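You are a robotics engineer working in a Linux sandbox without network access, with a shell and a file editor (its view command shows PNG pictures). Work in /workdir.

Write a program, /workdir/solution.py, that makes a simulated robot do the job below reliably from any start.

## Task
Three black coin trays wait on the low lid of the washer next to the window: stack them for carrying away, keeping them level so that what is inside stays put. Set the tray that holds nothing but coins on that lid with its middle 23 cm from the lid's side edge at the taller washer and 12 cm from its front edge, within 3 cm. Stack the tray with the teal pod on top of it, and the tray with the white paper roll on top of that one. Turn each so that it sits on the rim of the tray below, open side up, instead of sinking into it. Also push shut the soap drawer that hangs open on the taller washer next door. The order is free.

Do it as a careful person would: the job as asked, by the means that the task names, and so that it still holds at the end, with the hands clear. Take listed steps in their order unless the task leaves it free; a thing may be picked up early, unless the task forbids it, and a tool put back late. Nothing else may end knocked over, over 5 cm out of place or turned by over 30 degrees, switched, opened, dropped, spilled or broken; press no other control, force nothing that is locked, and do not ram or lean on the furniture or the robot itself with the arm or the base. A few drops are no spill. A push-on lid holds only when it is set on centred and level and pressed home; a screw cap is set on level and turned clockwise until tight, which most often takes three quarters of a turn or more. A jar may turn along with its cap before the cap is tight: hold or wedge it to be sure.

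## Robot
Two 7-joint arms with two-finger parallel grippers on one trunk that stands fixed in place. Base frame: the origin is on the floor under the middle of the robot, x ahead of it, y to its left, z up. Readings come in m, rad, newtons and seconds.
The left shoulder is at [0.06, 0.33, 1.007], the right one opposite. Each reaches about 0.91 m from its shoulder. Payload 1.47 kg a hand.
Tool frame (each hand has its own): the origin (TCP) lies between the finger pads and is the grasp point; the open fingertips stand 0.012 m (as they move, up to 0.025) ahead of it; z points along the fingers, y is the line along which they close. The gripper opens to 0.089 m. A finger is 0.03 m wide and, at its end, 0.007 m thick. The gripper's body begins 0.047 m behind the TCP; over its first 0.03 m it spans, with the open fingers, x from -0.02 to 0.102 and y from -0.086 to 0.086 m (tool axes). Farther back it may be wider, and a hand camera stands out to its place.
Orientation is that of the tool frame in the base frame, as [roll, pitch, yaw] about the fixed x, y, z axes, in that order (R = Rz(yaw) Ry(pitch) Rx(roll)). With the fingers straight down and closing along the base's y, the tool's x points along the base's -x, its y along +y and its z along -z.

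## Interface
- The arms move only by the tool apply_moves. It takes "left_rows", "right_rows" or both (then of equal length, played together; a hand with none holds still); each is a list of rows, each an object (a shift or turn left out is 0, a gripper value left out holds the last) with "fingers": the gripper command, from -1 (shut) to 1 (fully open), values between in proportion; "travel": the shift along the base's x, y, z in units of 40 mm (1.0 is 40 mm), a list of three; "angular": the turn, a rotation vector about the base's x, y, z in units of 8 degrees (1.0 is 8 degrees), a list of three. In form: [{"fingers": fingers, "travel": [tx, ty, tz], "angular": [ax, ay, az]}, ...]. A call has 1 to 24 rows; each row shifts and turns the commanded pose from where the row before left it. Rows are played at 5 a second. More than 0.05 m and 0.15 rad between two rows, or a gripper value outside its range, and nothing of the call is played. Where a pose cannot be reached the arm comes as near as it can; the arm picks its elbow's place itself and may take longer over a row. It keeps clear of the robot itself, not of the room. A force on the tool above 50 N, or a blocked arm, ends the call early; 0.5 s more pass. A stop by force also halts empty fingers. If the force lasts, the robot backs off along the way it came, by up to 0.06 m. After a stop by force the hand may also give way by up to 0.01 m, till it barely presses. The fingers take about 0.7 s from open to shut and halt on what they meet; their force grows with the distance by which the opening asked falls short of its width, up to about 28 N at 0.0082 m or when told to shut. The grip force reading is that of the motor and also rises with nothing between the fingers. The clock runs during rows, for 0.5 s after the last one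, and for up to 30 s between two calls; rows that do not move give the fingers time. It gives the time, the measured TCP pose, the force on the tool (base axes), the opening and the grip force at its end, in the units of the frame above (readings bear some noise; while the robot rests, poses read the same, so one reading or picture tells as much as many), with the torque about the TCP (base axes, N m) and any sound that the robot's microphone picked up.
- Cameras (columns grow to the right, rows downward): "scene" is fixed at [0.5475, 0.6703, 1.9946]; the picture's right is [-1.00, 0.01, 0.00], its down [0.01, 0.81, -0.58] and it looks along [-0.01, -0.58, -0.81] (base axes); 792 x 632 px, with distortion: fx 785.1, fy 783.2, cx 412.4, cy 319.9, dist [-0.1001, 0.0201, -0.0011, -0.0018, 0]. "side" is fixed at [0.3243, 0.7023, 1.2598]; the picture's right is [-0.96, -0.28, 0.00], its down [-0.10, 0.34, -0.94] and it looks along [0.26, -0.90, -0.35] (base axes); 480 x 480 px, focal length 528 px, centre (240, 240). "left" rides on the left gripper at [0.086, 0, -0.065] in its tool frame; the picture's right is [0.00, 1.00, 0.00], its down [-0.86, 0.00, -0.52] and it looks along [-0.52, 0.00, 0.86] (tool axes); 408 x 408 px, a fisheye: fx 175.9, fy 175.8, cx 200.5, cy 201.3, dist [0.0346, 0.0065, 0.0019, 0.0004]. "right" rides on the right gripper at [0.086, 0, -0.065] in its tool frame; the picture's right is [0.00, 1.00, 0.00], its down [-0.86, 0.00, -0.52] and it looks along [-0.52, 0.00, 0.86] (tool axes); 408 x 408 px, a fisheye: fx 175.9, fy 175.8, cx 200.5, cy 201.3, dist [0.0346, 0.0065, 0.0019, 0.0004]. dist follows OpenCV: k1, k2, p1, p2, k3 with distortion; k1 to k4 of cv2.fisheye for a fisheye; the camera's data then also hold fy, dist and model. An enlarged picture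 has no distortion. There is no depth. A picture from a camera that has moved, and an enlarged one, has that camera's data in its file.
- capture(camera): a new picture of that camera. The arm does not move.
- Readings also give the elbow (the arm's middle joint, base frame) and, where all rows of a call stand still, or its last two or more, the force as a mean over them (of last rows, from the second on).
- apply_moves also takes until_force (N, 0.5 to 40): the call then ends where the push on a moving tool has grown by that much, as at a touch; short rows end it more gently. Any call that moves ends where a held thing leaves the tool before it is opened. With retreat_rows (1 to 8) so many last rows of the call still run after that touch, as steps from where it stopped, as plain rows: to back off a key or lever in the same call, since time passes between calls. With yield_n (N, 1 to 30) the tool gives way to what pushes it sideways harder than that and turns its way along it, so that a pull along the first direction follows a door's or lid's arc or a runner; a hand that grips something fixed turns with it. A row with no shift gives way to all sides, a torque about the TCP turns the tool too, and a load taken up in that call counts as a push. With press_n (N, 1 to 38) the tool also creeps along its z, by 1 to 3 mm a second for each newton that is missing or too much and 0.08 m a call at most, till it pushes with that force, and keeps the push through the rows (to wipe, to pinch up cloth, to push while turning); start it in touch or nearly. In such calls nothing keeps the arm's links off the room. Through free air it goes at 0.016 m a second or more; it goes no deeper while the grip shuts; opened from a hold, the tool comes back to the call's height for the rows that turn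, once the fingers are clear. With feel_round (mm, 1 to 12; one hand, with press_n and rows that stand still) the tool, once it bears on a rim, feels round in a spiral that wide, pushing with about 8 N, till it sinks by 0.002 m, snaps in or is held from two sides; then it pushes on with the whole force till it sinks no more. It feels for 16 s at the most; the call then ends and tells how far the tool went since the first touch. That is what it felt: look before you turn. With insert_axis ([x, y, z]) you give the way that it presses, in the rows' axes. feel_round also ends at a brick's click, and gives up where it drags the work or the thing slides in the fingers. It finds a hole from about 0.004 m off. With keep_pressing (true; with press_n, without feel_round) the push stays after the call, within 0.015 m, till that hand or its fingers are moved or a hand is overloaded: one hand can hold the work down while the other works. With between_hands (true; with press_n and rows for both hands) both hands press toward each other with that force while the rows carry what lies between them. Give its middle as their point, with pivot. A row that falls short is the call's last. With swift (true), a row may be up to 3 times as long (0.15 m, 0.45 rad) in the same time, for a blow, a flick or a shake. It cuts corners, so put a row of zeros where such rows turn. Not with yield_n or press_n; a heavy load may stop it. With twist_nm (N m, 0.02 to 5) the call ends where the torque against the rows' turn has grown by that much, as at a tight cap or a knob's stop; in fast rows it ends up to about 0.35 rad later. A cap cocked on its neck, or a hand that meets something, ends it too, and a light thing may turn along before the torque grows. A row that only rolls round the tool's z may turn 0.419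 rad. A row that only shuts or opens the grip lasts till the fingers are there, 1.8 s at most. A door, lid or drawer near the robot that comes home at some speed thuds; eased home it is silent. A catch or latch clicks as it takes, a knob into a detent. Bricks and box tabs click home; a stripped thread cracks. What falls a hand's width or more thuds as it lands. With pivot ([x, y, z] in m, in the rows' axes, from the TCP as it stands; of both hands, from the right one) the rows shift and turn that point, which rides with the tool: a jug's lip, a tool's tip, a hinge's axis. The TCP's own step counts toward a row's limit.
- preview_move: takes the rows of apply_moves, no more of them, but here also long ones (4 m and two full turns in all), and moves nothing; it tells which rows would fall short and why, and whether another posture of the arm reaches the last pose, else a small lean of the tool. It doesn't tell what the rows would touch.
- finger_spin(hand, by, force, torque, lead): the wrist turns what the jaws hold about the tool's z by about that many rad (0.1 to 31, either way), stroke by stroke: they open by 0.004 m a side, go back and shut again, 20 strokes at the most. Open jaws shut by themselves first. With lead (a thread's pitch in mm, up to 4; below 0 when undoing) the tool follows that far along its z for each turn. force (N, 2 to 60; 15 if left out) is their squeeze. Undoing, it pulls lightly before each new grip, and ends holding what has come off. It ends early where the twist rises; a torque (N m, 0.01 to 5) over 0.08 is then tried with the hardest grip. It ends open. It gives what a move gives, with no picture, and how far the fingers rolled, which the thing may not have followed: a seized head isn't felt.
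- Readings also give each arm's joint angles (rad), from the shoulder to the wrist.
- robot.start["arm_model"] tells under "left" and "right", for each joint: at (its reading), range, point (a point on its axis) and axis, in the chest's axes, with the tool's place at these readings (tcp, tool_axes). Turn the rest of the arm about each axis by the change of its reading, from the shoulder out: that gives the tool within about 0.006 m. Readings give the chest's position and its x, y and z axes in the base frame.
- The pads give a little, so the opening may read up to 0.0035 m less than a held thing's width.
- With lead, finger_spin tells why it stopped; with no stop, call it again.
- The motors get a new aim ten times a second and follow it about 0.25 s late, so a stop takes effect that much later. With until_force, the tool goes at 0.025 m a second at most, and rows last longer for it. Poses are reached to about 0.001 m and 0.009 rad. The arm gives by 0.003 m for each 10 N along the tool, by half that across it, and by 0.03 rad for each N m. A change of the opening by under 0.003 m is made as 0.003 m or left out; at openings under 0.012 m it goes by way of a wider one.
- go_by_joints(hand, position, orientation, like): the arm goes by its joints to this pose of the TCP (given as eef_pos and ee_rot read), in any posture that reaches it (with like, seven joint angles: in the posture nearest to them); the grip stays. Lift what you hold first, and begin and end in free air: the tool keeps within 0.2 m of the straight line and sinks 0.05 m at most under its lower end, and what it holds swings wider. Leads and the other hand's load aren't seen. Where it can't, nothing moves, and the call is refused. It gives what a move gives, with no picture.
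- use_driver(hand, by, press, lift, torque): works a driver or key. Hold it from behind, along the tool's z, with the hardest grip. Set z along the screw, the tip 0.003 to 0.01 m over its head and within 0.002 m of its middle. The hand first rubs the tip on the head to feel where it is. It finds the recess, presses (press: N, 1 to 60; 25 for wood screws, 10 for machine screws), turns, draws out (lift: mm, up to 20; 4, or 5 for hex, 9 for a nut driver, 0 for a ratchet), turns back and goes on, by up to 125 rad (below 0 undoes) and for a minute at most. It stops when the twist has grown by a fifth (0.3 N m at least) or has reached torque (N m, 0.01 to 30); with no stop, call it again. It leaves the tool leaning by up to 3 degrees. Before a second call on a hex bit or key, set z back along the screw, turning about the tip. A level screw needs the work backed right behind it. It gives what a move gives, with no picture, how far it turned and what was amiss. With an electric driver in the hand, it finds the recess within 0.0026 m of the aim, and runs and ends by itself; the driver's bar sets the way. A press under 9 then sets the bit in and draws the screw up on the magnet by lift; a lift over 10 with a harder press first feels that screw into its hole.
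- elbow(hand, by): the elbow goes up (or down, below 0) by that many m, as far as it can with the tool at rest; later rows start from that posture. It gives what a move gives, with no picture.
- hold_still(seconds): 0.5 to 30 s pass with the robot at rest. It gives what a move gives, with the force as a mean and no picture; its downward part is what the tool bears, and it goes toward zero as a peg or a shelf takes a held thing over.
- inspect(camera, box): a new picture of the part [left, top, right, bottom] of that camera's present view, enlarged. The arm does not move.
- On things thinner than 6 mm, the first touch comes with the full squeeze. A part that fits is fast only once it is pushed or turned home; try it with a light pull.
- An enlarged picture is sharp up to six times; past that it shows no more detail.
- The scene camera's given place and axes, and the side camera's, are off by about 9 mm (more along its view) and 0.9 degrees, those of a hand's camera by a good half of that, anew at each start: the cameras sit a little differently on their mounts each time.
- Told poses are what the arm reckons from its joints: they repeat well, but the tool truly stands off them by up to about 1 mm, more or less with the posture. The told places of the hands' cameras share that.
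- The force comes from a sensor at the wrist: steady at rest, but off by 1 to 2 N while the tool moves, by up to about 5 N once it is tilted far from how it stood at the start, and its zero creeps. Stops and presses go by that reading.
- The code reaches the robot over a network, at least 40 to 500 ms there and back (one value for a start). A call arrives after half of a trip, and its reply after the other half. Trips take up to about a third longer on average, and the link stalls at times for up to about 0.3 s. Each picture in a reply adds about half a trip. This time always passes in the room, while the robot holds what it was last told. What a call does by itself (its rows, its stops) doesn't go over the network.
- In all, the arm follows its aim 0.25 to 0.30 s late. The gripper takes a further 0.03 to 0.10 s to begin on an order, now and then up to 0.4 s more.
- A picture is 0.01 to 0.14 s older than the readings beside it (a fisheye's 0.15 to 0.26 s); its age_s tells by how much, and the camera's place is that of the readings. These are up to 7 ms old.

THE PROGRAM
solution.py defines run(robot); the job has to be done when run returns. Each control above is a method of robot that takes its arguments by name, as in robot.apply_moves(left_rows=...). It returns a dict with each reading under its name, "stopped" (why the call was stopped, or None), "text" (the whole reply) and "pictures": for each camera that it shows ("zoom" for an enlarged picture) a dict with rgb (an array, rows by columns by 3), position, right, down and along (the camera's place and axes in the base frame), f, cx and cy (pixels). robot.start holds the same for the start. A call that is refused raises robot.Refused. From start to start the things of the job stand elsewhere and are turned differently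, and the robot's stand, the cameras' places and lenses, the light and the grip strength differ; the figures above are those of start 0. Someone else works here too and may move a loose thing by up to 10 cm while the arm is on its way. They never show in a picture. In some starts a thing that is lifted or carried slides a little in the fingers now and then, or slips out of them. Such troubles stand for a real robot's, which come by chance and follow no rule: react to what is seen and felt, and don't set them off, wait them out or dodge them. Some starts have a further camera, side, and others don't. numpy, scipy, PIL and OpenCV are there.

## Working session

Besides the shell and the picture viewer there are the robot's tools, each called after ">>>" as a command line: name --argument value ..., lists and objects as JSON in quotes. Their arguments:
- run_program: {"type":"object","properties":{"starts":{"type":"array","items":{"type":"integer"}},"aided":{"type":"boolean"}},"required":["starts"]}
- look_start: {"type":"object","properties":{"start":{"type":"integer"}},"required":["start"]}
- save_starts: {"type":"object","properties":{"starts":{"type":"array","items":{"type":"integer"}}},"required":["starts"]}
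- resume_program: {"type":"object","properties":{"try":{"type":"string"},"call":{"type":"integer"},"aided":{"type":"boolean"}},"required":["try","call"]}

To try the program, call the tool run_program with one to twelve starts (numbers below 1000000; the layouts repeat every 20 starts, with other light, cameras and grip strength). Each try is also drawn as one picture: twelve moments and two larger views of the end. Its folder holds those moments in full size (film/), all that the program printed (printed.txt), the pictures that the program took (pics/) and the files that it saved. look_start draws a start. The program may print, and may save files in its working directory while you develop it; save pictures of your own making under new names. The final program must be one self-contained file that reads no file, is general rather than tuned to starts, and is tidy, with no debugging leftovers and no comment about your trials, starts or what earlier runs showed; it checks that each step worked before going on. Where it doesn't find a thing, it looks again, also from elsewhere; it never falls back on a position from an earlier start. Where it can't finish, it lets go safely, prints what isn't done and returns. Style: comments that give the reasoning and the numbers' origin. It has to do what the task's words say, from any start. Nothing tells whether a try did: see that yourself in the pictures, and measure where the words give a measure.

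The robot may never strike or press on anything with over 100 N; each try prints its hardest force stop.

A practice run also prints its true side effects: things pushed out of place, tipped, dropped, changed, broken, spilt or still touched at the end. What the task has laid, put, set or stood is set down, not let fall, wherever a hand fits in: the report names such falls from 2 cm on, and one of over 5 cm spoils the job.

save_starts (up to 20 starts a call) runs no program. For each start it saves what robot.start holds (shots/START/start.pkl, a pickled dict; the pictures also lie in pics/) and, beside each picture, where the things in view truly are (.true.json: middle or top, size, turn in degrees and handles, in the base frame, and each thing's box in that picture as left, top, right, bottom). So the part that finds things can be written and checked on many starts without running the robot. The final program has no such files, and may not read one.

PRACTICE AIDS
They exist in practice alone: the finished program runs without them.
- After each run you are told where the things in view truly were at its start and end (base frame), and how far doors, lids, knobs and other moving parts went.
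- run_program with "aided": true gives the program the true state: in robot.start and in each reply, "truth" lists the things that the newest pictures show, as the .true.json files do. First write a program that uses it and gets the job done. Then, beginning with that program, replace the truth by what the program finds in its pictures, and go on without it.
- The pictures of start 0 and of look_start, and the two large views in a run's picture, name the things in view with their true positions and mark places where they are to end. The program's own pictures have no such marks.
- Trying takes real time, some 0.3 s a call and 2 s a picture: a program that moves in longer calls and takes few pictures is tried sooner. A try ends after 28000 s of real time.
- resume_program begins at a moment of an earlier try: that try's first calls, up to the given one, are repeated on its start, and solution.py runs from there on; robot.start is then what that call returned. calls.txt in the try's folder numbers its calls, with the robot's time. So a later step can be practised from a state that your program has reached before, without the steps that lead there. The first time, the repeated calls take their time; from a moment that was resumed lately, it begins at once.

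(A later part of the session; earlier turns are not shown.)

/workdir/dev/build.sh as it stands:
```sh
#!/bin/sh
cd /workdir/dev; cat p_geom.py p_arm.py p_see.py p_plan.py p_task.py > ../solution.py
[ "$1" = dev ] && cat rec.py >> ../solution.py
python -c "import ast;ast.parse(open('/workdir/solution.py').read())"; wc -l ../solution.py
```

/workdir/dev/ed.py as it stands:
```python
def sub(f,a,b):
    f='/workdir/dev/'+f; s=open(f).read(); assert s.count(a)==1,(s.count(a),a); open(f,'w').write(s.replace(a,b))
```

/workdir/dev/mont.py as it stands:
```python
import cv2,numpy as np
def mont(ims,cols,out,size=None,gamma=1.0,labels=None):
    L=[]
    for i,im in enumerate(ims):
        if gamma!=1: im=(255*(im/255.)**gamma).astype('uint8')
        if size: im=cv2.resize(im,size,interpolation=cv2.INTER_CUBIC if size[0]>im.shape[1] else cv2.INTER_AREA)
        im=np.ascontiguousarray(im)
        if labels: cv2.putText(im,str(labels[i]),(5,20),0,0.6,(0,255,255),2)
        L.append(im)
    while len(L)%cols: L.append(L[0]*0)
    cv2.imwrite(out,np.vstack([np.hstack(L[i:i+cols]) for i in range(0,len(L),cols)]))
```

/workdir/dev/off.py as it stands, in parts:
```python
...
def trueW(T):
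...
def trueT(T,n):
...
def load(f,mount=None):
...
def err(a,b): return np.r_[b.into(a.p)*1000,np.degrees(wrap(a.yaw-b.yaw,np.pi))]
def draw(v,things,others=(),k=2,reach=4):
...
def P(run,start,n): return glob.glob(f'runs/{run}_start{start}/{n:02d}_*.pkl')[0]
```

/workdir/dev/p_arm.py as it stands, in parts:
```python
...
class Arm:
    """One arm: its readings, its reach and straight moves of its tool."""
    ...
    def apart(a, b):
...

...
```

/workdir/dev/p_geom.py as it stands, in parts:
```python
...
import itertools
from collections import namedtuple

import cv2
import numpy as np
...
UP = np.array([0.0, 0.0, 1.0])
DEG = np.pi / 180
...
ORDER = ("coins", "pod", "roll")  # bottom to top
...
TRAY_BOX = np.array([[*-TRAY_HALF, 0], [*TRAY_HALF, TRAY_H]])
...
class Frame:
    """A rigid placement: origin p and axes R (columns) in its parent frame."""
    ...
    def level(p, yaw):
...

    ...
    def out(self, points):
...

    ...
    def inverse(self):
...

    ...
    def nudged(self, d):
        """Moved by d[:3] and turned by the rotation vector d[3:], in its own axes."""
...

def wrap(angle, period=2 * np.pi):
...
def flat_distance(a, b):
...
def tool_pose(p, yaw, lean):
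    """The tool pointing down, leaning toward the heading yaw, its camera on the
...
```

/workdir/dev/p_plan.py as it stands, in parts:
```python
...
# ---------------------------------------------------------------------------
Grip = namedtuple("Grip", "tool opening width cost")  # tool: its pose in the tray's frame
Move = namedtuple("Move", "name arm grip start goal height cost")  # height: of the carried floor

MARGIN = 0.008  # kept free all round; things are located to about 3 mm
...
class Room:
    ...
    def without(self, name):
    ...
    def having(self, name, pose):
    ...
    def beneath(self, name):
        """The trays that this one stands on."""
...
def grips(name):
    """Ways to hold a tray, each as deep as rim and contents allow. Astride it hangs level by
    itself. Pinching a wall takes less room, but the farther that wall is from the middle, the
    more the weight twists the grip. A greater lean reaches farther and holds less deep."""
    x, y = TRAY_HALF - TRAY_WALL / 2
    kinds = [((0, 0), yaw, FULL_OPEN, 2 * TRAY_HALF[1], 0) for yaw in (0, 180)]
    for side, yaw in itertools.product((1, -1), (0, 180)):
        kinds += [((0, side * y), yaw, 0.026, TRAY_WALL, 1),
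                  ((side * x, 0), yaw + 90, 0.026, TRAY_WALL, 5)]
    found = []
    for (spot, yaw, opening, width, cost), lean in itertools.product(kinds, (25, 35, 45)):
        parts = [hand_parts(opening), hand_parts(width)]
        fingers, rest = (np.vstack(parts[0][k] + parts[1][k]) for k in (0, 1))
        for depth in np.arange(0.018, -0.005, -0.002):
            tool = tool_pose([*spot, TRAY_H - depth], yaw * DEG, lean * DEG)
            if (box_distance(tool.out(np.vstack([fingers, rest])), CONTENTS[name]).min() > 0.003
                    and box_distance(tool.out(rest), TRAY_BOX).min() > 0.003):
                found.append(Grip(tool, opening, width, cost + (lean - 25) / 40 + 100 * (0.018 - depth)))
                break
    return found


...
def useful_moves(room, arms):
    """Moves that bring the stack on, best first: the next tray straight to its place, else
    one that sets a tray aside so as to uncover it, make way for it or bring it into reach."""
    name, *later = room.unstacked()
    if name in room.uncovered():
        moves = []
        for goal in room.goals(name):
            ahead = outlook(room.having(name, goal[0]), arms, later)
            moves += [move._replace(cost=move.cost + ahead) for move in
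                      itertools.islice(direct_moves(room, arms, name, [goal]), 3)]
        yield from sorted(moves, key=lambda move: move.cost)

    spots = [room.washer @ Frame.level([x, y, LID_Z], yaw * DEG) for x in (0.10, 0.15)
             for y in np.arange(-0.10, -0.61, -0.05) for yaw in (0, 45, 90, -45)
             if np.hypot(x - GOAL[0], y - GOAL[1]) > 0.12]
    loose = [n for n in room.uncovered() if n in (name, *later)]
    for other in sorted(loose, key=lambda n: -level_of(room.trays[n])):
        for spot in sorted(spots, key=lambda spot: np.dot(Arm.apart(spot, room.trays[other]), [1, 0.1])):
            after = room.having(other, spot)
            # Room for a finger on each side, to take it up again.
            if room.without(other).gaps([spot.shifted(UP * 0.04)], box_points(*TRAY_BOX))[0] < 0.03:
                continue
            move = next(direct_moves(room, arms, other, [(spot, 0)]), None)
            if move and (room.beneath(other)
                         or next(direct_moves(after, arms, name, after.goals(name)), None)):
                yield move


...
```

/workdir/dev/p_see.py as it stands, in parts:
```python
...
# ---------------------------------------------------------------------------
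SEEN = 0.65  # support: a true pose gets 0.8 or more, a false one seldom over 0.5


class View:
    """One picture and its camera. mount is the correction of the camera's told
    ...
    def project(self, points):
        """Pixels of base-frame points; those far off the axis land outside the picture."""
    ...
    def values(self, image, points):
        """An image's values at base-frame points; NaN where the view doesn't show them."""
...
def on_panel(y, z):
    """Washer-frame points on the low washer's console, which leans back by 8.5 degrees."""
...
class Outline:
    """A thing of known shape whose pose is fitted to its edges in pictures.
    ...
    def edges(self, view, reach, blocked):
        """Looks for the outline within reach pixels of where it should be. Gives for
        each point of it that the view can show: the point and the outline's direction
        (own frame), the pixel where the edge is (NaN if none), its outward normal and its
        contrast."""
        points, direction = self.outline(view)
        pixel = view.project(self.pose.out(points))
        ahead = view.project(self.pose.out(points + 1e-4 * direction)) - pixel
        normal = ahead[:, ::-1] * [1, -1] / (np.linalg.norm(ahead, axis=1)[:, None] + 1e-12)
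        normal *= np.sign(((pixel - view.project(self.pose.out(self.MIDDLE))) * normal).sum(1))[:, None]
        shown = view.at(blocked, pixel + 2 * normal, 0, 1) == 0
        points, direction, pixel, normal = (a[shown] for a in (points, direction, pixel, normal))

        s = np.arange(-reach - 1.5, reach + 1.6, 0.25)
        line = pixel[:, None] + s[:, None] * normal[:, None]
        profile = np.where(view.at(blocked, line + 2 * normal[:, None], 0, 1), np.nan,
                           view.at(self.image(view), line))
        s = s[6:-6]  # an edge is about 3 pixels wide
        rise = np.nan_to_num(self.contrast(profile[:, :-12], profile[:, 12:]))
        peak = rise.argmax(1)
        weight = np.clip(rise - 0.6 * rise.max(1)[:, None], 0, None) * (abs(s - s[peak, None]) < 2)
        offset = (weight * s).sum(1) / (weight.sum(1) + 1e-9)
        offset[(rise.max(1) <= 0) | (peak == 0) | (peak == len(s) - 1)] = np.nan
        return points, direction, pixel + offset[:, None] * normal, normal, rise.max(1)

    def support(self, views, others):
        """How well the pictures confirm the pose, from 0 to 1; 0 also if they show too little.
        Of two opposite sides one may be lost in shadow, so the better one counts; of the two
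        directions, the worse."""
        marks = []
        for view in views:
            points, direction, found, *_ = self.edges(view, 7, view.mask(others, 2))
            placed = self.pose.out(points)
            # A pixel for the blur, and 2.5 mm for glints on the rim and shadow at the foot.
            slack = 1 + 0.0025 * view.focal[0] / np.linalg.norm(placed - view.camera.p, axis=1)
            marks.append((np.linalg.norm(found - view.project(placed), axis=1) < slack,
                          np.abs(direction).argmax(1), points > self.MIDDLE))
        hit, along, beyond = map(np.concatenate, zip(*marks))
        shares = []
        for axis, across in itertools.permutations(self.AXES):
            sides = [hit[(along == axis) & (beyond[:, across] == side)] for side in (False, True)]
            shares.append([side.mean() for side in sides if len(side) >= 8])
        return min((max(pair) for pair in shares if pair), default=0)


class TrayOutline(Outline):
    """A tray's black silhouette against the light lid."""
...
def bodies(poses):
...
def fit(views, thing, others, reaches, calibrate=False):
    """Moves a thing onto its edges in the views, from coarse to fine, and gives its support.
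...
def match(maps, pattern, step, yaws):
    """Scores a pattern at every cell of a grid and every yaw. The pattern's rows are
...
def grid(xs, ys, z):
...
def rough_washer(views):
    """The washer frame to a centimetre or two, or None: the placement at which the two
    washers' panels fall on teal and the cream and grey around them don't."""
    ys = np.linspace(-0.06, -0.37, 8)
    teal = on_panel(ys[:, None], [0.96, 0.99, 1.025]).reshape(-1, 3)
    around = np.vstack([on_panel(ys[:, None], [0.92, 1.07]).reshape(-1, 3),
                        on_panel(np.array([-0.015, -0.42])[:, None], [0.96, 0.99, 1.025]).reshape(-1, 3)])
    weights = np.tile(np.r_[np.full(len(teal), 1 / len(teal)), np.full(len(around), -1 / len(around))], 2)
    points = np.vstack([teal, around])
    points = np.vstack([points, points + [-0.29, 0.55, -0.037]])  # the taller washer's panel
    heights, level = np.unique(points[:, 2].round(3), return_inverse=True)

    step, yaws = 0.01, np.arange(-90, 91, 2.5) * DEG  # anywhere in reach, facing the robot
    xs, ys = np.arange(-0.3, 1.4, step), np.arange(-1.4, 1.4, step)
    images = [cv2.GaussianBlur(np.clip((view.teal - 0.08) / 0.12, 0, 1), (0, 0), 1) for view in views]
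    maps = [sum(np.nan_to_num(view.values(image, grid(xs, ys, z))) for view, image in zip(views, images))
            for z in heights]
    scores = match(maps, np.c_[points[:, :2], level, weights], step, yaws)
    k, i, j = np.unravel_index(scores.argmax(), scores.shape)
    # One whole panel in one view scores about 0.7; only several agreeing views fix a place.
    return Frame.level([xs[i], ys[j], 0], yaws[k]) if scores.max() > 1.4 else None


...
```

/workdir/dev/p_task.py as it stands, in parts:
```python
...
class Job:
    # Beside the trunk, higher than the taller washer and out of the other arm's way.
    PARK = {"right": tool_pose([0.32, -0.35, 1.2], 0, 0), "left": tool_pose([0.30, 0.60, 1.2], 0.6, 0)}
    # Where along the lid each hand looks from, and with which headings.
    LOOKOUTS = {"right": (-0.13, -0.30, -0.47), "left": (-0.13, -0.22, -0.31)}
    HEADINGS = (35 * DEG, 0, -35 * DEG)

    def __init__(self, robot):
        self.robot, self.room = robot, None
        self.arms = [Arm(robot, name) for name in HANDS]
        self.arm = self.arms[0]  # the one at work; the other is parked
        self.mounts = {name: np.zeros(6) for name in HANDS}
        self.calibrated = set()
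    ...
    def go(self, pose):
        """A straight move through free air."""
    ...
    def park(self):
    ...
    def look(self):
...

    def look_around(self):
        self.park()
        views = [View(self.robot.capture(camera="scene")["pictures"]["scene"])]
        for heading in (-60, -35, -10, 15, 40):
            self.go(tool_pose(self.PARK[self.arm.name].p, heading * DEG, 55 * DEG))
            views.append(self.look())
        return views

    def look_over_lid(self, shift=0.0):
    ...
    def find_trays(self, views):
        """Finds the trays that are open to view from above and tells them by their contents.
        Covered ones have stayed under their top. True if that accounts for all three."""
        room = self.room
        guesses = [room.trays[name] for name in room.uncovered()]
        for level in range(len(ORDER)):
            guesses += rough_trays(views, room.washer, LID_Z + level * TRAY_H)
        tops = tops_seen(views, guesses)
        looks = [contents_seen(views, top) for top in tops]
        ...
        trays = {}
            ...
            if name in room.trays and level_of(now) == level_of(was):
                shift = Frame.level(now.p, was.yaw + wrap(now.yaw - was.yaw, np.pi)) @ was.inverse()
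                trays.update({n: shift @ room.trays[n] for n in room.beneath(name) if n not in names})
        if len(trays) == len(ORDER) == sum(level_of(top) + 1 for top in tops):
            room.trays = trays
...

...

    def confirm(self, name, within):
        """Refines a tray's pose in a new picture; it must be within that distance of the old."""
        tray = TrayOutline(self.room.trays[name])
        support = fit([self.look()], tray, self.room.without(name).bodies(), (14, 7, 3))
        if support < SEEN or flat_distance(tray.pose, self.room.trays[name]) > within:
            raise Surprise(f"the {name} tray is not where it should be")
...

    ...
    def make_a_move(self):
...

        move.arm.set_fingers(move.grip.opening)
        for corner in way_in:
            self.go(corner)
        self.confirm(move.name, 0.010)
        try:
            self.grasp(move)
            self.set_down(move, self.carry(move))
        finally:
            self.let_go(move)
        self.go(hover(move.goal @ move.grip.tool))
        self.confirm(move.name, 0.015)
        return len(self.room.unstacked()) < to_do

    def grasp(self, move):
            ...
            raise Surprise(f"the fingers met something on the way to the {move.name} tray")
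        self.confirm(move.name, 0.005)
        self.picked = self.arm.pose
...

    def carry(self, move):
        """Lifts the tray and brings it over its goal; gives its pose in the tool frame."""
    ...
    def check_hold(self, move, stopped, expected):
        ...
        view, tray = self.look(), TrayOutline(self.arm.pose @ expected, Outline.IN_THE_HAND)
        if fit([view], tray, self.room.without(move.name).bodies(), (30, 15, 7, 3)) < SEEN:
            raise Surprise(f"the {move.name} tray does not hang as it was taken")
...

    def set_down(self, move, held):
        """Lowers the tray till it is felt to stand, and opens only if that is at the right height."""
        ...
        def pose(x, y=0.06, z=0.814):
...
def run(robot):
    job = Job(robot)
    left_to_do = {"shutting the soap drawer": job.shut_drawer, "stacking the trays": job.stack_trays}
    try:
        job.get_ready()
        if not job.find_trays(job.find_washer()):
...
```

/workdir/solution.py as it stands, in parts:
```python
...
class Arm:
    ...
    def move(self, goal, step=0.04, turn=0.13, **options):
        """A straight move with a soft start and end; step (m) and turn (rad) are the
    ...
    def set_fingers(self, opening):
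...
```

View /workdir/dev/m0.png

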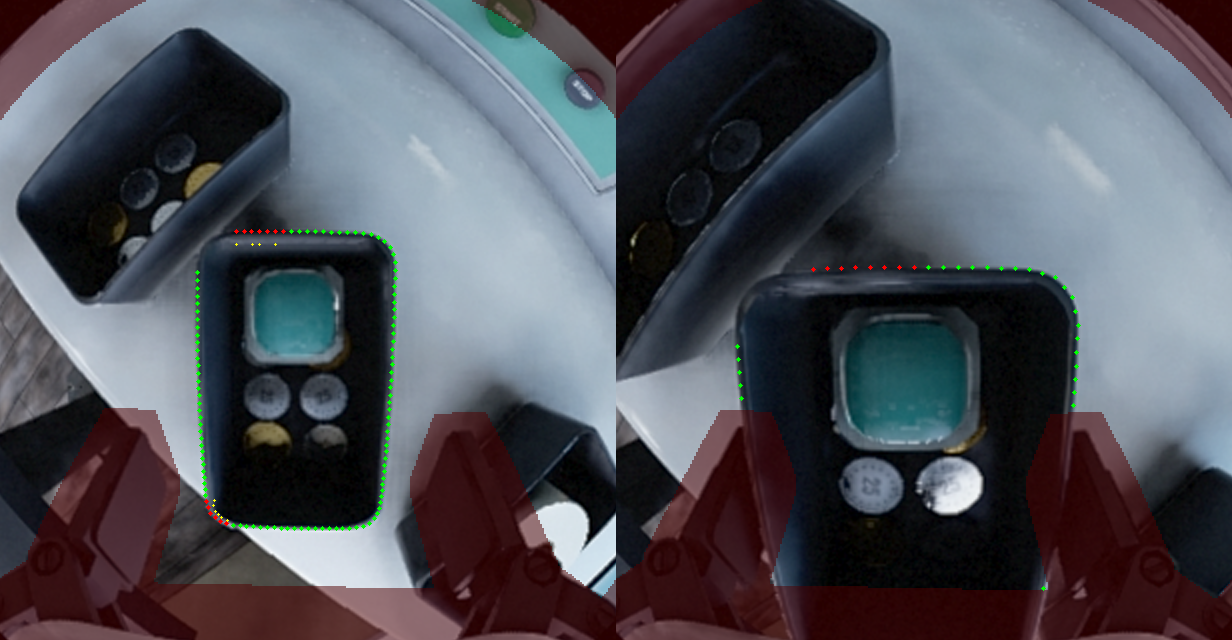

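```bash
cd /workdir && cat > dev/h7.py <<'E'
exec(open('dev/off.py').read())
import collections
from multiprocessing import Pool
def one(f):
    rng=np.random.default_rng(abs(hash(f))%10000); who=f.split('/')[-1][3:-4]
    v=load(f); room=v.room; tt={n:trueT(v.T,n) for n in ORDER}
    held=min(ORDER,key=lambda n:np.linalg.norm(tt[n].p+UP*0.04-v.tool.p)); o=room.without(held).bodies()
    hand=who=='check_hold'; out=[]
    mk=lambda p:TrayOutline(p,Outline.IN_THE_HAND) if hand else TrayOutline(p)
    R=(30,15,7,3) if hand else (14,7,3)
    t=mk(tt[held]); s=fit([v],t,o,R); good=t.pose; out.append((who,'true',float(s),f))
    for k in range(6):
        d=np.r_[rng.normal(size=3)*[0.02,0.012,0.015*hand],rng.normal(size=3)*[0.1*hand,0.2*hand,0.2]]; d[2]=abs(d[2])
        t=mk(good.nudged(d)); start=t.pose; s=fit([v],t,o,R)
        e=np.linalg.norm(t.pose.out(TRAY_BOX)-good.out(TRAY_BOX),axis=1).max()
        if not hand and flat_distance(start,t.pose)>0.005: continue
        out.append((who,'wrong' if e>0.008 else 'right',float(s),f,float(e)))
    return out
if __name__=='__main__':
    fs=[f for f in sorted(glob.glob('runs/01[012]_start*/*.pkl')) if f.endswith(('grasp.pkl','check_hold.pkl'))]
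    with Pool(2) as p: res=sum(p.map(one,fs),[])
    g=collections.defaultdict(list)
    for r in res: g[r[:2]].append(r[2])
    for k,x in sorted(g.items()): print(k,len(x),np.round(sorted(x)[:10],2) if k[1]=='true' else [round(float(np.mean(np.array(x)>t)),2) for t in (0.2,0.3,0.4,0.5,0.65)])
E
OMP_NUM_THREADS=1 python dev/h7.py
```

```text
('check_hold', 'right') 82 [1.0, 1.0, 1.0, 1.0, 0.99]
('check_hold', 'true') 173 [0.91 0.91 0.91 0.93 0.95 0.95 0.95 0.95 0.95 0.95]
('check_hold', 'wrong') 956 [0.6, 0.51, 0.4, 0.32, 0.26]
('grasp', 'right') 34 [0.97, 0.97, 0.97, 0.97, 0.91]
('grasp', 'true') 99 [0.56 0.56 0.56 0.58 0.58 0.61 0.68 0.95 0.95 0.95]
('grasp', 'wrong') 133 [0.06, 0.04, 0.02, 0.01, 0.01]
```

```bash
cd /workdir && python - <<'E'
import sys; sys.path.insert(0,'dev')
from ed import sub
sub('p_see.py','''SEEN = 0.65  # support: a true pose gets 0.8 or more, a false one seldom over 0.5
''','''# The share of an outline that has to be found. Between the fingers only a tray's far end
# shows, and a neighbour's shadow may take half of that.
SEEN, SEEN_CLOSE = 0.65, 0.4
''')
sub('p_task.py','''    def confirm(self, name, within):
''','''    def confirm(self, name, within, needed=SEEN):
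''')
sub('p_task.py','''        if support < SEEN or flat_distance''','''        if support < needed or flat_distance''')
sub('p_task.py','''self.confirm(move.name, 0.005)''','''self.confirm(move.name, 0.005, SEEN_CLOSE)''')
sub('p_task.py','''.bodies(), (30, 15, 7, 3)) < SEEN:''','''.bodies(), (30, 15, 7, 3)) < SEEN_CLOSE:''')
sub('p_task.py','''        for heading in (-60, -35, -10, 15, 40):
            self.go(tool_pose(self.PARK[self.arm.name].p, heading * DEG, 55 * DEG))
            views.append(self.look())
        return views
''','''        # Higher than the washers, and far enough out that the elbow doesn't swing wide.
        for y, heading in ((-0.30, -45), (-0.20, -20), (-0.10, 0), (0.0, 20)):
            self.go(tool_pose([0.44, y, 1.25], heading * DEG, 50 * DEG))
            views.append(self.look())
        return views
''')
sub('p_task.py','''    def look_around(self):
        self.park()
''','''    def look_around(self):
        """New pictures of the room, from the fixed camera and from a fan of hand poses."""
        self.park()
''')
sub('p_geom.py','''from collections import namedtuple
''','''from collections import namedtuple
from dataclasses import dataclass
''')
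sub('p_plan.py','''Grip = namedtuple("Grip", "tool opening width cost")  # tool: its pose in the tray's frame
Move = namedtuple("Move", "name arm grip start goal height cost")  # height: of the carried floor
''','''@dataclass
class Grip:
    tool: Frame     # in the tray's frame
    opening: float  # of the fingers on their way in
    width: float    # of what they close on
    cost: float     # lower is safer


Move = namedtuple("Move", "name arm grip start goal height cost")  # height: of the carried floor
''')
sub('p_task.py','''        move.arm.set_fingers(move.grip.opening)
        for corner in way_in:
            self.go(corner)
        self.confirm(move.name, 0.010)
        try:
            self.grasp(move)
            self.set_down(move, self.carry(move))
        finally:
''','''        move.arm.set_fingers(move.grip.opening)
        for corner in way_in:
            self.go(corner)
        self.confirm(move.name, 0.010)
        try:
            self.grasp(move)
            self.set_down(move, self.carry(move))
        except Surprise:
            move.grip.cost += 0.5  # if the grip or its view was at fault, another gets its turn
            raise
        finally:
''')
E
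dev/build.sh dev; cat dev/meddle.py >> solution.py; python -c "import ast;ast.parse(open('/workdir/solution.py').read())"; python dev/test_p.py | tail -3 | cut -c1-250
```

```text
1185 ../solution.py
17 coins r [  0. -36.  54.] h0 l45 ->[ 0.12 -0.23] -20 z0.018 | pod r [ 0.  0. 38.] h0 l25 ->[ 0.12 -0.23] 70 z0.091 | roll r [ 0.  0. 38.] h0 l35 ->[ 0.12 -0.23] -20 z0.147 0.7s
18 coins r [  0. -36.  52.] h0 l35 ->[ 0.12 -0.23] -20 z0.018 | pod r [ 0.  0. 38.] h0 l25 ->[ 0.12 -0.23] 70 z0.091 | roll r [ 0.  0. 38.] h0 l35 ->[ 0.12 -0.23] -20 z0.147 0.7s
19 coins l [  0. -36.  48.] h0 l25 ->[ 0.12 -0.23] -20 z0.018 | pod r [ 0.  0. 38.] h0 l25 ->[ 0.12 -0.23] 70 z0.091 | roll r [ 0.  0. 38.] h0 l35 ->[ 0.12 -0.23] -20 z0.147 0.7s
```

>>> run_program --starts '[133,139,143]' --aided true

```text
start 133: the program ran to its end; ended at 375 s after 234 calls; force stops 0; side effects: none; picture: runs/013_start133/film.png
truly, at the start (base frame, m): washer 1 coin tray middle [0.675, 0.047, 0.933], turned -90.0 degrees; washer 4 lid top [0.69, -0.211, 0.905], turned -90.0 degrees; washer 2 coin tray middle [0.68, -0.22, 0.933], turned -90.0 degrees; washer 3 coin tray middle [0.68, -0.37, 0.933], turned -90.0 degrees; washer 3 soap drawer middle [0.506, 0.207, 0.794], slid to 0.1 (shut 0.0, open 0.15); washer 3 stop key middle [0.557, 0.335, 0.934], slid to -0.0 (shut 0.0, open 0.003); quarter middle [0.633, 0.032, 0.91], turned -108.0 degrees; washer 3 start key middle [0.557, 0.385, 0.934], slid to -0.0 (shut 0.0, open 0.003); quarter middle [0.661, 0.031, 0.91], turned 57.0 degrees; quarter middle [0.666, -0.235, 0.91], turned -70.0 degrees; dollar coin middle [0.689, 0.031, 0.91], turned 104.0 degrees; dollar coin middle [0.694, -0.236, 0.91], turned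 -36.0 degrees; detergent pod middle [0.71, -0.22, 0.92], turned -90.0 degrees; ticket roll middle [0.68, -0.37, 0.939], turned -90.0 degrees
truly, at the end (base frame, m): washer 1 coin tray middle [0.672, -0.102, 0.933], turned -92.0 degrees; washer 4 lid top [0.69, -0.211, 0.905], turned -90.0 degrees; washer 2 coin tray middle [0.672, -0.103, 0.989], turned -2.0 degrees; washer 3 coin tray middle [0.672, -0.103, 1.045], turned -92.0 degrees; washer 3 soap drawer middle [0.606, 0.207, 0.794], slid to -0.0 (shut 0.0, open 0.15); washer 3 hot key middle [0.561, 0.612, 0.959], slid to -0.0 (shut 0.0, open 0.003); washer 3 warm key middle [0.561, 0.578, 0.959], slid to -0.0 (shut 0.0, open 0.003); washer 3 cold key middle [0.561, 0.544, 0.959], slid to -0.0 (shut 0.0, open 0.003); washer 3 normal key middle [0.556, 0.612, 0.927], slid to -0.0 (shut 0.0, open 0.003); washer 3 gentle key middle [0.556, 0.578, 0.927], slid to -0.0 (shut 0.0, open 0.003); washer 3 quick key middle [0.556, 0.544, 0.927], slid to -0.0 (shut 0.0, open 0.003); washer 3 rinse key middle [0.556, 0.51, 0.927], slid to -0.0 (shut 0.0, open 0.003); washer 3 vault lock middle [0.59, 0.725, 0.93], turned to 0.0 degrees (shut 0.0, open 90.0); washer 3 start key middle [0.557, 0.385, 0.934], slid to -0.0 (shut 0.0, open 0.003)
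truly, parts that move: washer 3 soap drawer slides from 0 (shut) to 150 (open) mm: 100 at the start, 0 to 100 on the way, -0 at the end; washer 3 stop key slides from 0 (shut) to 3 (open) mm: -0 at the start, -0 to -0 on the way, -0 at the end; washer 3 start key slides from 0 (shut) to 3 (open) mm: -0 at the start, -0 to -0 on the way, -0 at the end; washer 3 hot key slides from 0 (shut) to 3 (open) mm: -0 at the start, -0 to -0 on the way, -0 at the end; washer 3 warm key slides from 0 (shut) to 3 (open) mm: -0 at the start, -0 to -0 on the way, -0 at the end; washer 3 cold key slides from 0 (shut) to 3 (open) mm: -0 at the start, -0 to -0 on the way, -0 at the end; washer 3 normal key slides from 0 (shut) to 3 (open) mm: -0 at the start, -0 to -0 on the way, -0 at the end; washer 3 gentle key slides from 0 (shut) to 3 (open) mm: -0 at the start, -0 to -0 on the way, -0 at the end
meddle 0 pod [ 0.11 -0.27]
Looking again: the coins tray slid in the fingers.
meddle 1 pod [ 0.13 -0.37]
Looking again: the pod tray is not where it should be.
meddle 2 roll [ 0.19 -0.51]
Looking again: the roll tray is not where it should be.
Done.

start 139: the program ran to its end; ended at 518 s after 275 calls; force stops 0; side effects: none; picture: runs/013_start139/film.png
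truly, at the start (base frame, m): washer 1 coin tray middle [0.749, 0.174, 0.933], turned -90.0 degrees; washer 4 lid top [0.74, -0.111, 0.905], turned -90.0 degrees; washer 2 coin tray middle [0.73, -0.12, 0.933], turned -90.0 degrees; washer 3 coin tray middle [0.73, -0.27, 0.933], turned -90.0 degrees; washer 3 soap drawer middle [0.556, 0.307, 0.794], slid to 0.1 (shut 0.0, open 0.15); quarter middle [0.688, -0.136, 0.91], turned -57.0 degrees; dollar coin middle [0.688, -0.104, 0.91], turned 17.0 degrees; dollar coin middle [0.688, -0.254, 0.91], turned -5.0 degrees; quarter middle [0.716, -0.135, 0.91], turned -70.0 degrees; quarter middle [0.716, -0.105, 0.91], turned 172.0 degrees; quarter middle [0.688, -0.286, 0.91], turned 120.0 degrees; ticket roll middle [0.73, -0.27, 0.939], turned -90.0 degrees
truly, at the end (base frame, m): washer 1 coin tray middle [0.721, 0.003, 0.933], turned -89.0 degrees; washer 4 lid top [0.74, -0.111, 0.905], turned -90.0 degrees; washer 2 coin tray middle [0.719, 0.002, 0.989], turned 0.0 degrees; washer 3 coin tray middle [0.72, 0.002, 1.045], turned -89.0 degrees; washer 3 soap drawer middle [0.656, 0.307, 0.794], slid to -0.0 (shut 0.0, open 0.15); sliding window middle [0.214, -0.62, 1.423], slid to 0.0 (shut 0.0, open 0.55); washer 3 start key middle [0.607, 0.485, 0.934], slid to -0.0 (shut 0.0, open 0.003); washer 3 stop key middle [0.607, 0.435, 0.934], slid to -0.0 (shut 0.0, open 0.003)
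truly, parts that move: washer 3 soap drawer slides from 0 (shut) to 150 (open) mm: 100 at the start, -0 to 100 on the way, -0 at the end; washer 3 cold key slides from 0 (shut) to 3 (open) mm: -0 at the start, -0 to -0 on the way, -0 at the end; washer 3 warm key slides from 0 (shut) to 3 (open) mm: -0 at the start, -0 to -0 on the way, -0 at the end; washer 3 hot key slides from 0 (shut) to 3 (open) mm: -0 at the start, -0 to -0 on the way, -0 at the end; washer 3 rinse key slides from 0 (shut) to 3 (open) mm: -0 at the start, -0 to -0 on the way, -0 at the end; washer 3 quick key slides from 0 (shut) to 3 (open) mm: -0 at the start, -0 to -0 on the way, -0 at the end; washer 3 gentle key slides from 0 (shut) to 3 (open) mm: -0 at the start, -0 to -0 on the way, -0 at the end; washer 3 start key slides from 0 (shut) to 3 (open) mm: -0 at the start, -0 to -0 on the way, -0 at the end
meddle 0 pod [ 0.15 -0.25]
Looking again: the coins tray does not hang as it was taken.
meddle 1 coins [ 0.19 -0.21]
Looking again: another tray has been moved.
meddle 2 roll [ 0.13 -0.43]
Looking again: the roll tray is not where it should be.
Done.

start 143: the program ran to its end; ended at 518 s after 291 calls; force stops 0; side effects: none; picture: runs/013_start143/film.png
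truly, at the start (base frame, m): washer 1 coin tray middle [0.712, 0.154, 0.933], turned -90.0 degrees; washer 4 lid top [0.74, -0.111, 0.905], turned -90.0 degrees; washer 2 coin tray middle [0.73, -0.12, 0.933], turned -90.0 degrees; washer 3 coin tray middle [0.73, -0.27, 0.933], turned -90.0 degrees; washer 3 soap drawer middle [0.556, 0.307, 0.794], slid to 0.1 (shut 0.0, open 0.15)
truly, at the end (base frame, m): washer 1 coin tray middle [0.72, -0.002, 0.933], turned -110.0 degrees; washer 4 lid top [0.74, -0.111, 0.905], turned -90.0 degrees; washer 2 coin tray middle [0.717, -0.001, 0.989], turned -19.0 degrees; washer 3 coin tray middle [0.719, -0.001, 1.045], turned -109.0 degrees; washer 3 soap drawer middle [0.656, 0.307, 0.794], slid to -0.0 (shut 0.0, open 0.15); sliding window middle [0.214, -0.62, 1.423], slid to 0.0 (shut 0.0, open 0.55); washer 3 cold key middle [0.611, 0.644, 0.959], slid to -0.0 (shut 0.0, open 0.003); washer 3 rinse key middle [0.606, 0.61, 0.927], slid to -0.0 (shut 0.0, open 0.003); washer 3 quick key middle [0.606, 0.644, 0.927], slid to -0.0 (shut 0.0, open 0.003); washer 3 start key middle [0.607, 0.485, 0.934], slid to -0.0 (shut 0.0, open 0.003); washer 3 stop key middle [0.607, 0.435, 0.934], slid to -0.0 (shut 0.0, open 0.003)
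truly, parts that move: washer 3 soap drawer slides from 0 (shut) to 150 (open) mm: 100 at the start, -0 to 100 on the way, -0 at the end; washer 3 cold key slides from 0 (shut) to 3 (open) mm: -0 at the start, -0 to -0 on the way, -0 at the end; washer 3 warm key slides from 0 (shut) to 3 (open) mm: -0 at the start, -0 to -0 on the way, -0 at the end; washer 3 hot key slides from 0 (shut) to 3 (open) mm: -0 at the start, -0 to -0 on the way, -0 at the end; washer 3 rinse key slides from 0 (shut) to 3 (open) mm: -0 at the start, -0 to -0 on the way, -0 at the end; washer 3 quick key slides from 0 (shut) to 3 (open) mm: -0 at the start, -0 to -0 on the way, -0 at the end; washer 3 gentle key slides from 0 (shut) to 3 (open) mm: -0 at the start, -0 to -0 on the way, -0 at the end; washer 3 start key slides from 0 (shut) to 3 (open) mm: -0 at the start, -0 to -0 on the way, -0 at the end
meddle 0 pod [ 0.1  -0.27]
Looking again: another tray has been moved.
meddle 1 coins [ 0.17 -0.26]
Looking again: another tray has been moved.
meddle 2 roll [ 0.1  -0.45]
Looking again: the roll tray is not where it should be.
Looking again: the roll tray slipped out of the fingers.
Done.
```

```bash
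cd /workdir; for s in 133 139; do echo == $s; grep -v -E "^  #|preview|PIC" runs/013_start$s/log.txt | sed -n '/MEDDLED/,/^!! make/p' | head -9 | cut -c1-150; done; grep ROUGH runs/013*/log.txt; awk 'length>100{print FILENAME":"FNR": "length}' dev/p_*.py; python -m pyflakes --version 2>/dev/null
```

```text
== 133
MEDDLED
STANDS sup [1.0] coins err [ 1.7 -0.5  0. ] -1.0 tilt 0.0/0
MOVE coins right [  0. -36.  48.] h0 l25 -> [ 0.12  -0.23   0.905] 0 cost 2.4
STANDS sup [1.0] coins err [ 1.  -1.6  0. ] 0.2 tilt 0.0/0
HELD sup [1.0] coins err [ 0.3 -1.4 -0.4] -0.0 tilt 0.6/0 [0.0165 0.0104]
!! make_a_move Surprise('the coins tray slid in the fingers') sup []
MEDDLED
!! confirm Surprise('the pod tray is not where it should be') sup [1.0]
!! make_a_move Surprise('the pod tray is not where it should be') sup []
== 139
MEDDLED
washer True sup [1.0] Werr [1. 0. 0.] 0.3 [ 3.6 -3.7 -7.9 -3.6 13.  -4.7]
TRAYS True sup [0.97, 0.0, 0.71, 0.94, 0.97, 0.0, 0.58, 0.14, 0.27, 0.29, 0.3, 0.28, 0.45, 0.41, 0.41, 0.24, 0.6, 0.09] ['coins err [-0.  2.  0.] -0.8
STANDS sup [1.0] pod err [ 0.7 -2.3  0. ] -1.0 tilt 0.0/0
MOVE pod right [ 0.  0. 38.] h0 l25 -> [ 0.15  -0.35   0.905] 0 cost 0.0
STANDS sup [1.0] pod err [-0.4 -2.   0. ] -0.7 tilt 0.0/0
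HELD sup [1.0] pod err [-0.5 -2.6 -0.8] -0.4 tilt 0.6/0 [0.003  0.0145]
STRAY 0
HELD sup [1.0] pod err [ 0.1 -3.2 -1.5] -0.2 tilt 0.3/0 [0.0008 0.0075]
runs/013_start133/log.txt:ROUGH 4 (array([0.54, 0.13, 0.  ]), -2)
runs/013_start133/log.txt:ROUGH 5 (array([0.55, 0.12, 0.  ]), 0)
runs/013_start139/log.txt:ROUGH 4 (array([0.6 , 0.21, 0.  ]), 0)
runs/013_start139/log.txt:ROUGH 5 (array([0.61, 0.22, 0.  ]), 0)
runs/013_start143/log.txt:ROUGH 4 (array([0.6 , 0.23, 0.  ]), 0)
runs/013_start143/log.txt:ROUGH 5 (array([0.6 , 0.23, 0.  ]), 0)
dev/p_plan.py:119: 105
dev/p_plan.py:179: 105
dev/p_see.py:117: 104
dev/p_see.py:261: 106
dev/p_see.py:262: 106
dev/p_see.py:269: 102
dev/p_see.py:270: 105
dev/p_task.py:25: 103
dev/p_task.py:145: 102
dev/p_task.py:249: 102
dev/p_task.py:317: 101
```

```bash
cd /workdir && grep -B9 "does not hang" runs/013_start139/log.txt | head -10 | cut -c1-170; grep -B14 "does not hang" runs/013_start139/log.txt | grep MOVE
```

```text
STANDS sup [1.0] coins err [0.8 0.  0. ] 0.2 tilt 0.0/0
MOVE coins left [  0. -36.  48.] h0 l25 -> [ 0.12  -0.23   0.905] 0 cost 8.1
  #110 t221 l n5 f W[ 0.149  -0.0929  0.9979] F[-0.3, 0.1, -0.4] w0.026  
  #111 t224 l n8 f6 W[ 0.1506 -0.0922  0.9528] F[-0.4, 0.2, 0.0] w0.026  
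  PIC 35_grasp
STANDS sup [0.91] coins err [ 0.6 -0.5  0. ] -0.5 tilt 0.0/0
  #113 t226 l n3 f W[ 0.1504 -0.0917  0.9532] F[-0.2, 0.0, 0.1] w0.0027  
  #114 t228 l n5 f W[ 0.1502 -0.0922  0.9707] F[-0.2, 0.1, -1.3] w0.0032  
  PIC 36_check_hold
!! check_hold Surprise('the coins tray does not hang as it was taken') sup [0.31]
MOVE coins left [  0. -36.  48.] h0 l25 -> [ 0.12  -0.23   0.905] 0 cost 8.1
```

```bash
cd /workdir && cat > dev/h1.py <<'E'
exec(open('dev/off.py').read())
g=load(P('013',139,35)); v=load(P('013',139,36)); t=trueT(v.T,'coins')
held0=g.tool.inverse()@trueT(g.T,'coins'); o=v.room.without('coins').bodies()
print('true slide',err(v.tool@held0,t), v.T['washer 1 coin tray'].get('tilt'))
tr=TrayOutline(v.tool@held0,Outline.IN_THE_HAND); a=draw(v,[tr],o,reach=7)[60:660,100:716]
print(fit([v],tr,o,(30,15,7,3)),err(tr.pose,t),np.degrees(tr.pose.tilt)); b=draw(v,[tr],o,reach=7)[60:660,100:716]
cv2.imwrite('dev/m0.png',np.hstack([a,b]))
E
python dev/h1.py
```

```text
true slide [ 0.68727164 -0.30986669  0.66141425 -0.05889089] 0
0.3 [-0.03837509 -2.0950876   2.35629956  0.35565805] 1.9884272106537042
```

View /workdir/dev/m0.png

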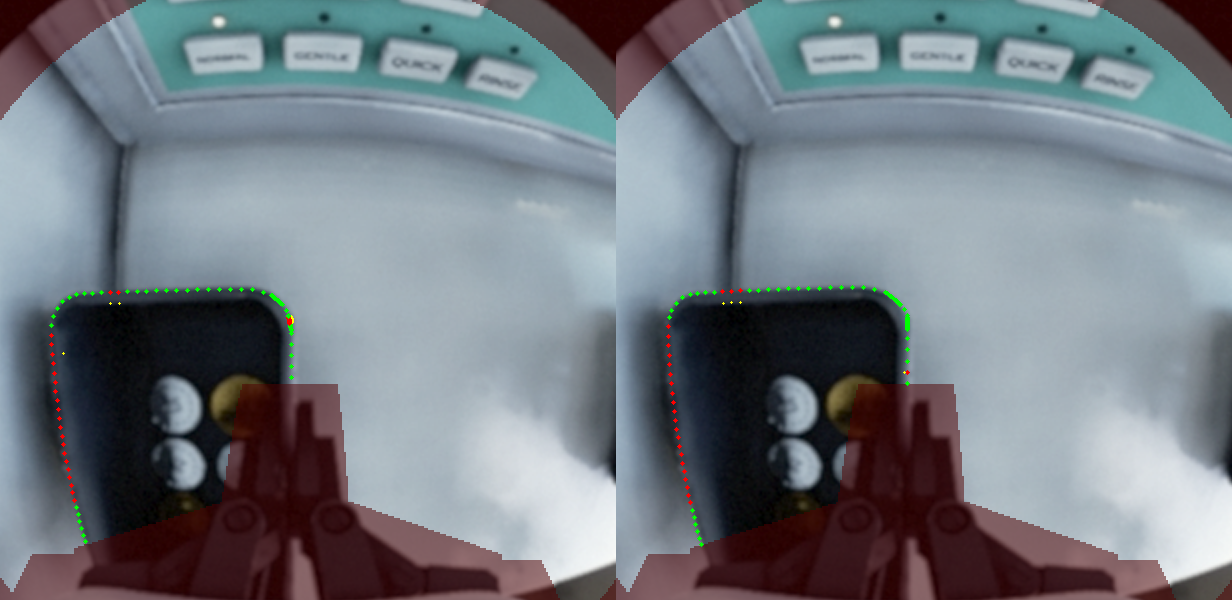

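```bash
cd /workdir && python - <<'E'
import sys; sys.path.insert(0,'dev')
from ed import sub
sub('p_see.py','if len(side) >= 8]','if len(side) >= 4]')
sub('h7.py','runs/01[012]_start','runs/01[0123]_start')
# shorter lines
sub('p_see.py','''        normal *= np.sign(((pixel - view.project(self.pose.out(self.MIDDLE))) * normal).sum(1))[:, None]
''','''        outward = pixel - view.project(self.pose.out(self.MIDDLE))
        normal *= np.sign((outward * normal).sum(1))[:, None]
''')
sub('p_see.py','''    ys = np.linspace(-0.06, -0.37, 8)
    teal = on_panel(ys[:, None], [0.96, 0.99, 1.025]).reshape(-1, 3)
    around = np.vstack([on_panel(ys[:, None], [0.92, 1.07]).reshape(-1, 3),
                        on_panel(np.array([-0.015, -0.42])[:, None], [0.96, 0.99, 1.025]).reshape(-1, 3)])
    weights = np.tile(np.r_[np.full(len(teal), 1 / len(teal)), np.full(len(around), -1 / len(around))], 2)
    points = np.vstack([teal, around])
    points = np.vstack([points, points + [-0.29, 0.55, -0.037]])  # the taller washer's panel
''','''    def patch(ys, zs):
        return on_panel(*np.meshgrid(ys, zs)).reshape(-1, 3)

    columns, rows = np.linspace(-0.06, -0.37, 8), [0.96, 0.99, 1.025]
    teal = patch(columns, rows)
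    around = np.vstack([patch(columns, [0.92, 1.07]), patch([-0.015, -0.42], rows)])
    weights = np.r_[np.full(len(teal), 1 / len(teal)), np.full(len(around), -1 / len(around))]
    points = np.vstack([teal, around])
    points = np.vstack([points, points + [-0.29, 0.55, -0.037]])  # the taller washer's panel
''')
sub('p_see.py','''    images = [cv2.GaussianBlur(np.clip((view.teal - 0.08) / 0.12, 0, 1), (0, 0), 1) for view in views]
    maps = [sum(np.nan_to_num(view.values(image, grid(xs, ys, z))) for view, image in zip(views, images))
            for z in heights]
    scores = match(maps, np.c_[points[:, :2], level, weights], step, yaws)
''','''    maps = np.zeros((len(heights), len(xs), len(ys)))
    for view in views:
        image = cv2.GaussianBlur(np.clip((view.teal - 0.08) / 0.12, 0, 1), (0, 0), 1)
        maps += np.nan_to_num([view.values(image, grid(xs, ys, z)) for z in heights])
    scores = match(maps, np.c_[points[:, :2], level, np.tile(weights, 2)], step, yaws)
''')
sub('p_plan.py','''                found.append(Grip(tool, opening, width, cost + (lean - 25) / 40 + 100 * (0.018 - depth)))
''','''                risk = (lean - 25) / 40 + 100 * (0.018 - depth)
                found.append(Grip(tool, opening, width, cost + risk))
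''')
sub('p_plan.py','''        for spot in sorted(spots, key=lambda spot: np.dot(Arm.apart(spot, room.trays[other]), [1, 0.1])):
            after = room.having(other, spot)
''','''        here = room.trays[other]
        for spot in sorted(spots, key=lambda spot: np.dot(Arm.apart(spot, here), [1, 0.1])):
            after = room.having(other, spot)
''')
sub('p_task.py','''    PARK = {"right": tool_pose([0.32, -0.35, 1.2], 0, 0), "left": tool_pose([0.30, 0.60, 1.2], 0.6, 0)}
''','''    PARK = {"right": tool_pose([0.32, -0.35, 1.2], 0, 0),
            "left": tool_pose([0.30, 0.60, 1.2], 0.6, 0)}
''')
sub('p_task.py','''                shift = Frame.level(now.p, was.yaw + wrap(now.yaw - was.yaw, np.pi)) @ was.inverse()
                trays.update({n: shift @ room.trays[n] for n in room.beneath(name) if n not in names})
''','''                turn = wrap(now.yaw - was.yaw, np.pi)
                shift = Frame.level(now.p, was.yaw + turn) @ was.inverse()
                covered = [n for n in room.beneath(name) if n not in names]
                trays.update({n: shift @ room.trays[n] for n in covered})
''')
sub('p_task.py','''        if fit([view], tray, self.room.without(move.name).bodies(), (30, 15, 7, 3)) < SEEN_CLOSE:
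''','''        if fit([view], tray, self.room.without(move.name).bodies(), (30, 15, 7, 3)) < SEEN_CLOSE:
''')
sub('p_task.py','''    left_to_do = {"shutting the soap drawer": job.shut_drawer, "stacking the trays": job.stack_trays}
''','''    left_to_do = {"shutting the soap drawer": job.shut_drawer,
                  "stacking the trays": job.stack_trays}
''')
E
awk 'length>100{print FILENAME":"FNR": "$0}' dev/p_*.py; OMP_NUM_THREADS=1 python dev/h7.py; cat > dev/h8.py <<'E'
exec(open('dev/off.py').read())
import os,json
for s in sorted(os.listdir('shots'),key=int)[:60]:
    st=pickle.load(open(f'shots/{s}/start.pkl','rb')); T={}
    for f in glob.glob(f'shots/{s}/pics/*.true.json'):
        j=json.load(open(f)); j=j if isinstance(j,list) else next(v for v in j.values() if isinstance(v,list))
        T.update({t['name']:t for t in j})
    W=trueW(T); w=rough_washer([View(p) for p in st['pictures'].values()])
    print(s,len(st['pictures']),w and (round(flat_distance(w,W)*1000),round(np.degrees(w.yaw-W.yaw))),end='; ')
E
python dev/h8.py
```

```text
dev/p_task.py:252:         """Lowers the tray till it is felt to stand, and opens only if that is at the right height."""
('check_hold', 'right') 103 [1.0, 1.0, 1.0, 1.0, 1.0]
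('check_hold', 'true') 224 [0.82 0.86 0.86 0.91 0.91 0.91 0.91 0.93 0.95 0.95]
('check_hold', 'wrong') 1241 [0.67, 0.57, 0.45, 0.36, 0.28]
('grasp', 'right') 38 [0.95, 0.95, 0.92, 0.92, 0.89]
('grasp', 'true') 128 [0.53 0.56 0.56 0.56 0.58 0.58 0.61 0.68 0.91 0.91]
('grasp', 'wrong') 165 [0.08, 0.05, 0.03, 0.02, 0.0]
0 4 (9, 0); 1 4 (10, -2); 2 4 (14, 0); 3 4 (22, 0); 4 4 (12, 0); 5 4 (9, 0); 6 4 (14, 0); 7 4 (10, 0); 8 4 (14, 0); 9 4 (18, 0); 10 4 (18, 2); 11 4 (14, 0); 12 4 (7, 0); 13 4 (1, 0); 14 4 (9, 0); 15 4 (25, 2); 16 4 (10, 0); 17 4 (15, -2); 18 4 (1, 0); 19 4 (10, 0); 
```

```bash
cd /workdir && sed "s/for p in st\['pictures'\].values()/for k,p in st['pictures'].items() if k!='side'/" dev/h8.py > dev/h9.py && python dev/h9.py; echo; python - <<'E'
import sys; sys.path.insert(0,'dev')
from ed import sub
sub('p_task.py','"""Lowers the tray till it is felt to stand, and opens only if that is at the right height."""','"""Lowers the tray till it is felt to stand; opens only if that is at the right height."""')
E
dev/build.sh; grep -n -i -E "trial|run [0-9]|start [0-9]|earlier|pickle|open\(|truth|debug|TODO|seldom|never seen" solution.py; python - <<'E'
import ast,re,collections
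src=open('/workdir/solution.py').read(); t=ast.parse(src)
names=[n.name for n in ast.walk(t) if isinstance(n,(ast.FunctionDef,ast.ClassDef))]+[x.id for n in ast.walk(t) if isinstance(n,ast.Assign) for tt in n.targets for x in ast.walk(tt) if isinstance(x,ast.Name)]+[a.asname or a.name for n in ast.walk(t) if isinstance(n,(ast.Import,ast.ImportFrom)) for a in n.names]
print('used once:',[n for n in set(names) if len(re.findall(r'\b'+re.escape(n)+r'\b',src))<2])
E
sed -n '/^class Surprise/,/def look_over_lid/p' solution.py
```

```text
0 4 (9, 0); 1 4 (10, -2); 2 4 (10, 0); 3 4 (22, 0); 4 4 (12, 0); 5 4 (9, 0); 6 4 (14, 0); 7 4 (14, 0); 8 4 (20, 2); 9 4 (16, 0); 10 4 (19, 0); 11 4 (15, 0); 12 4 (11, 0); 13 4 (14, 0); 14 4 (19, 0); 15 4 (25, 2); 16 4 (10, 0); 17 4 (29, 0); 18 4 (15, 0); 19 4 (10, 0); 
1121 ../solution.py
used once: ['__matmul__', 'tilt']
class Surprise(Exception):
    """A step did not go as planned; the trays have to be looked at again."""


def others_moved(view, room, level):
    """Whether a tray shows where none is known, or the one that is to carry this level shows
    off its place. 30 square centimetres is a third of a tray, more than a shadow makes."""
    if stray_black(view, room.washer, room.bodies()) > 0.003:
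        return True
    if level == 0:
        return False
    name = ORDER[level - 1]
    tray = TrayOutline(room.trays[name])
    return (fit([view], tray, room.without(name).bodies(), (30, 15, 7, 3)) > SEEN
            and flat_distance(tray.pose, room.trays[name]) > 0.015)


class Job:
    # Beside the trunk, higher than the taller washer and out of the other arm's way.
    PARK = {"right": tool_pose([0.32, -0.35, 1.2], 0, 0),
            "left": tool_pose([0.30, 0.60, 1.2], 0.6, 0)}
    # Where along the lid each hand looks from, and with which headings.
    LOOKOUTS = {"right": (-0.13, -0.30, -0.47), "left": (-0.13, -0.22, -0.31)}
    HEADINGS = (35 * DEG, 0, -35 * DEG)

    def __init__(self, robot):
        self.robot, self.room = robot, None
        self.arms = [Arm(robot, name) for name in HANDS]
        self.arm = self.arms[0]  # the one at work; the other is parked
        self.mounts = {name: np.zeros(6) for name in HANDS}
        self.calibrated = set()
        self.picked = None  # the tool's pose where it closed on the tray that it holds

    # -- getting about --------------------------------------------------------
    def get_ready(self):
        """Parks the hands with their cameras to the front. Half a turn can be made either
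        way round; it is begun the way that unwinds the last joint."""
        for arm in self.arms[::-1]:
            self.arm = arm
            if Arm.apart(arm.pose, self.PARK[arm.name])[1] > 100 * DEG:
                wound = arm.reading[arm.name + "_joint angles"][6] * arm.last_joint_sense
                self.go(arm.pose.nudged([0, 0, 0, 0, 0, -np.sign(wound) * 90 * DEG]))
            self.park()

    def go(self, pose):
        """A straight move through free air."""
        stopped = self.arm.move(pose)
        if stopped:
            raise CannotFinish("the arm was stopped: " + stopped)

    def travel(self, goal):
        corners = route(self.room, self.arm, goal) if self.room else [goal]
        if corners is None:
            raise CannotFinish("there is no free way for the hand")
        for corner in corners:
            self.go(corner)

    def park(self):
        self.travel(self.PARK[self.arm.name])

    def change_to(self, arm):
        if arm is not self.arm:
            self.park()
            self.arm = arm

    # -- looking --------------------------------------------------------------
    def look(self):
        name = self.arm.name
        view = View(self.robot.capture(camera=name)["pictures"][name], self.mounts[name])
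        fingers, rest = hand_parts(self.arm.opening)
        view.hidden = view.mask([self.arm.pose.out(part) for part in fingers + rest[:3]], 4)
        return view

    def look_around(self):
        """New pictures of the room, from the fixed camera and from a fan of hand poses."""
        self.park()
        views = [View(self.robot.capture(camera="scene")["pictures"]["scene"])]
        # Higher than the washers, and far enough out that the elbow doesn't swing wide.
        for y, heading in ((-0.30, -45), (-0.20, -20), (-0.10, 0), (0.0, 20)):
            self.go(tool_pose([0.44, y, 1.25], heading * DEG, 50 * DEG))
            views.append(self.look())
        return views

    def look_over_lid(self, shift=0.0):
```

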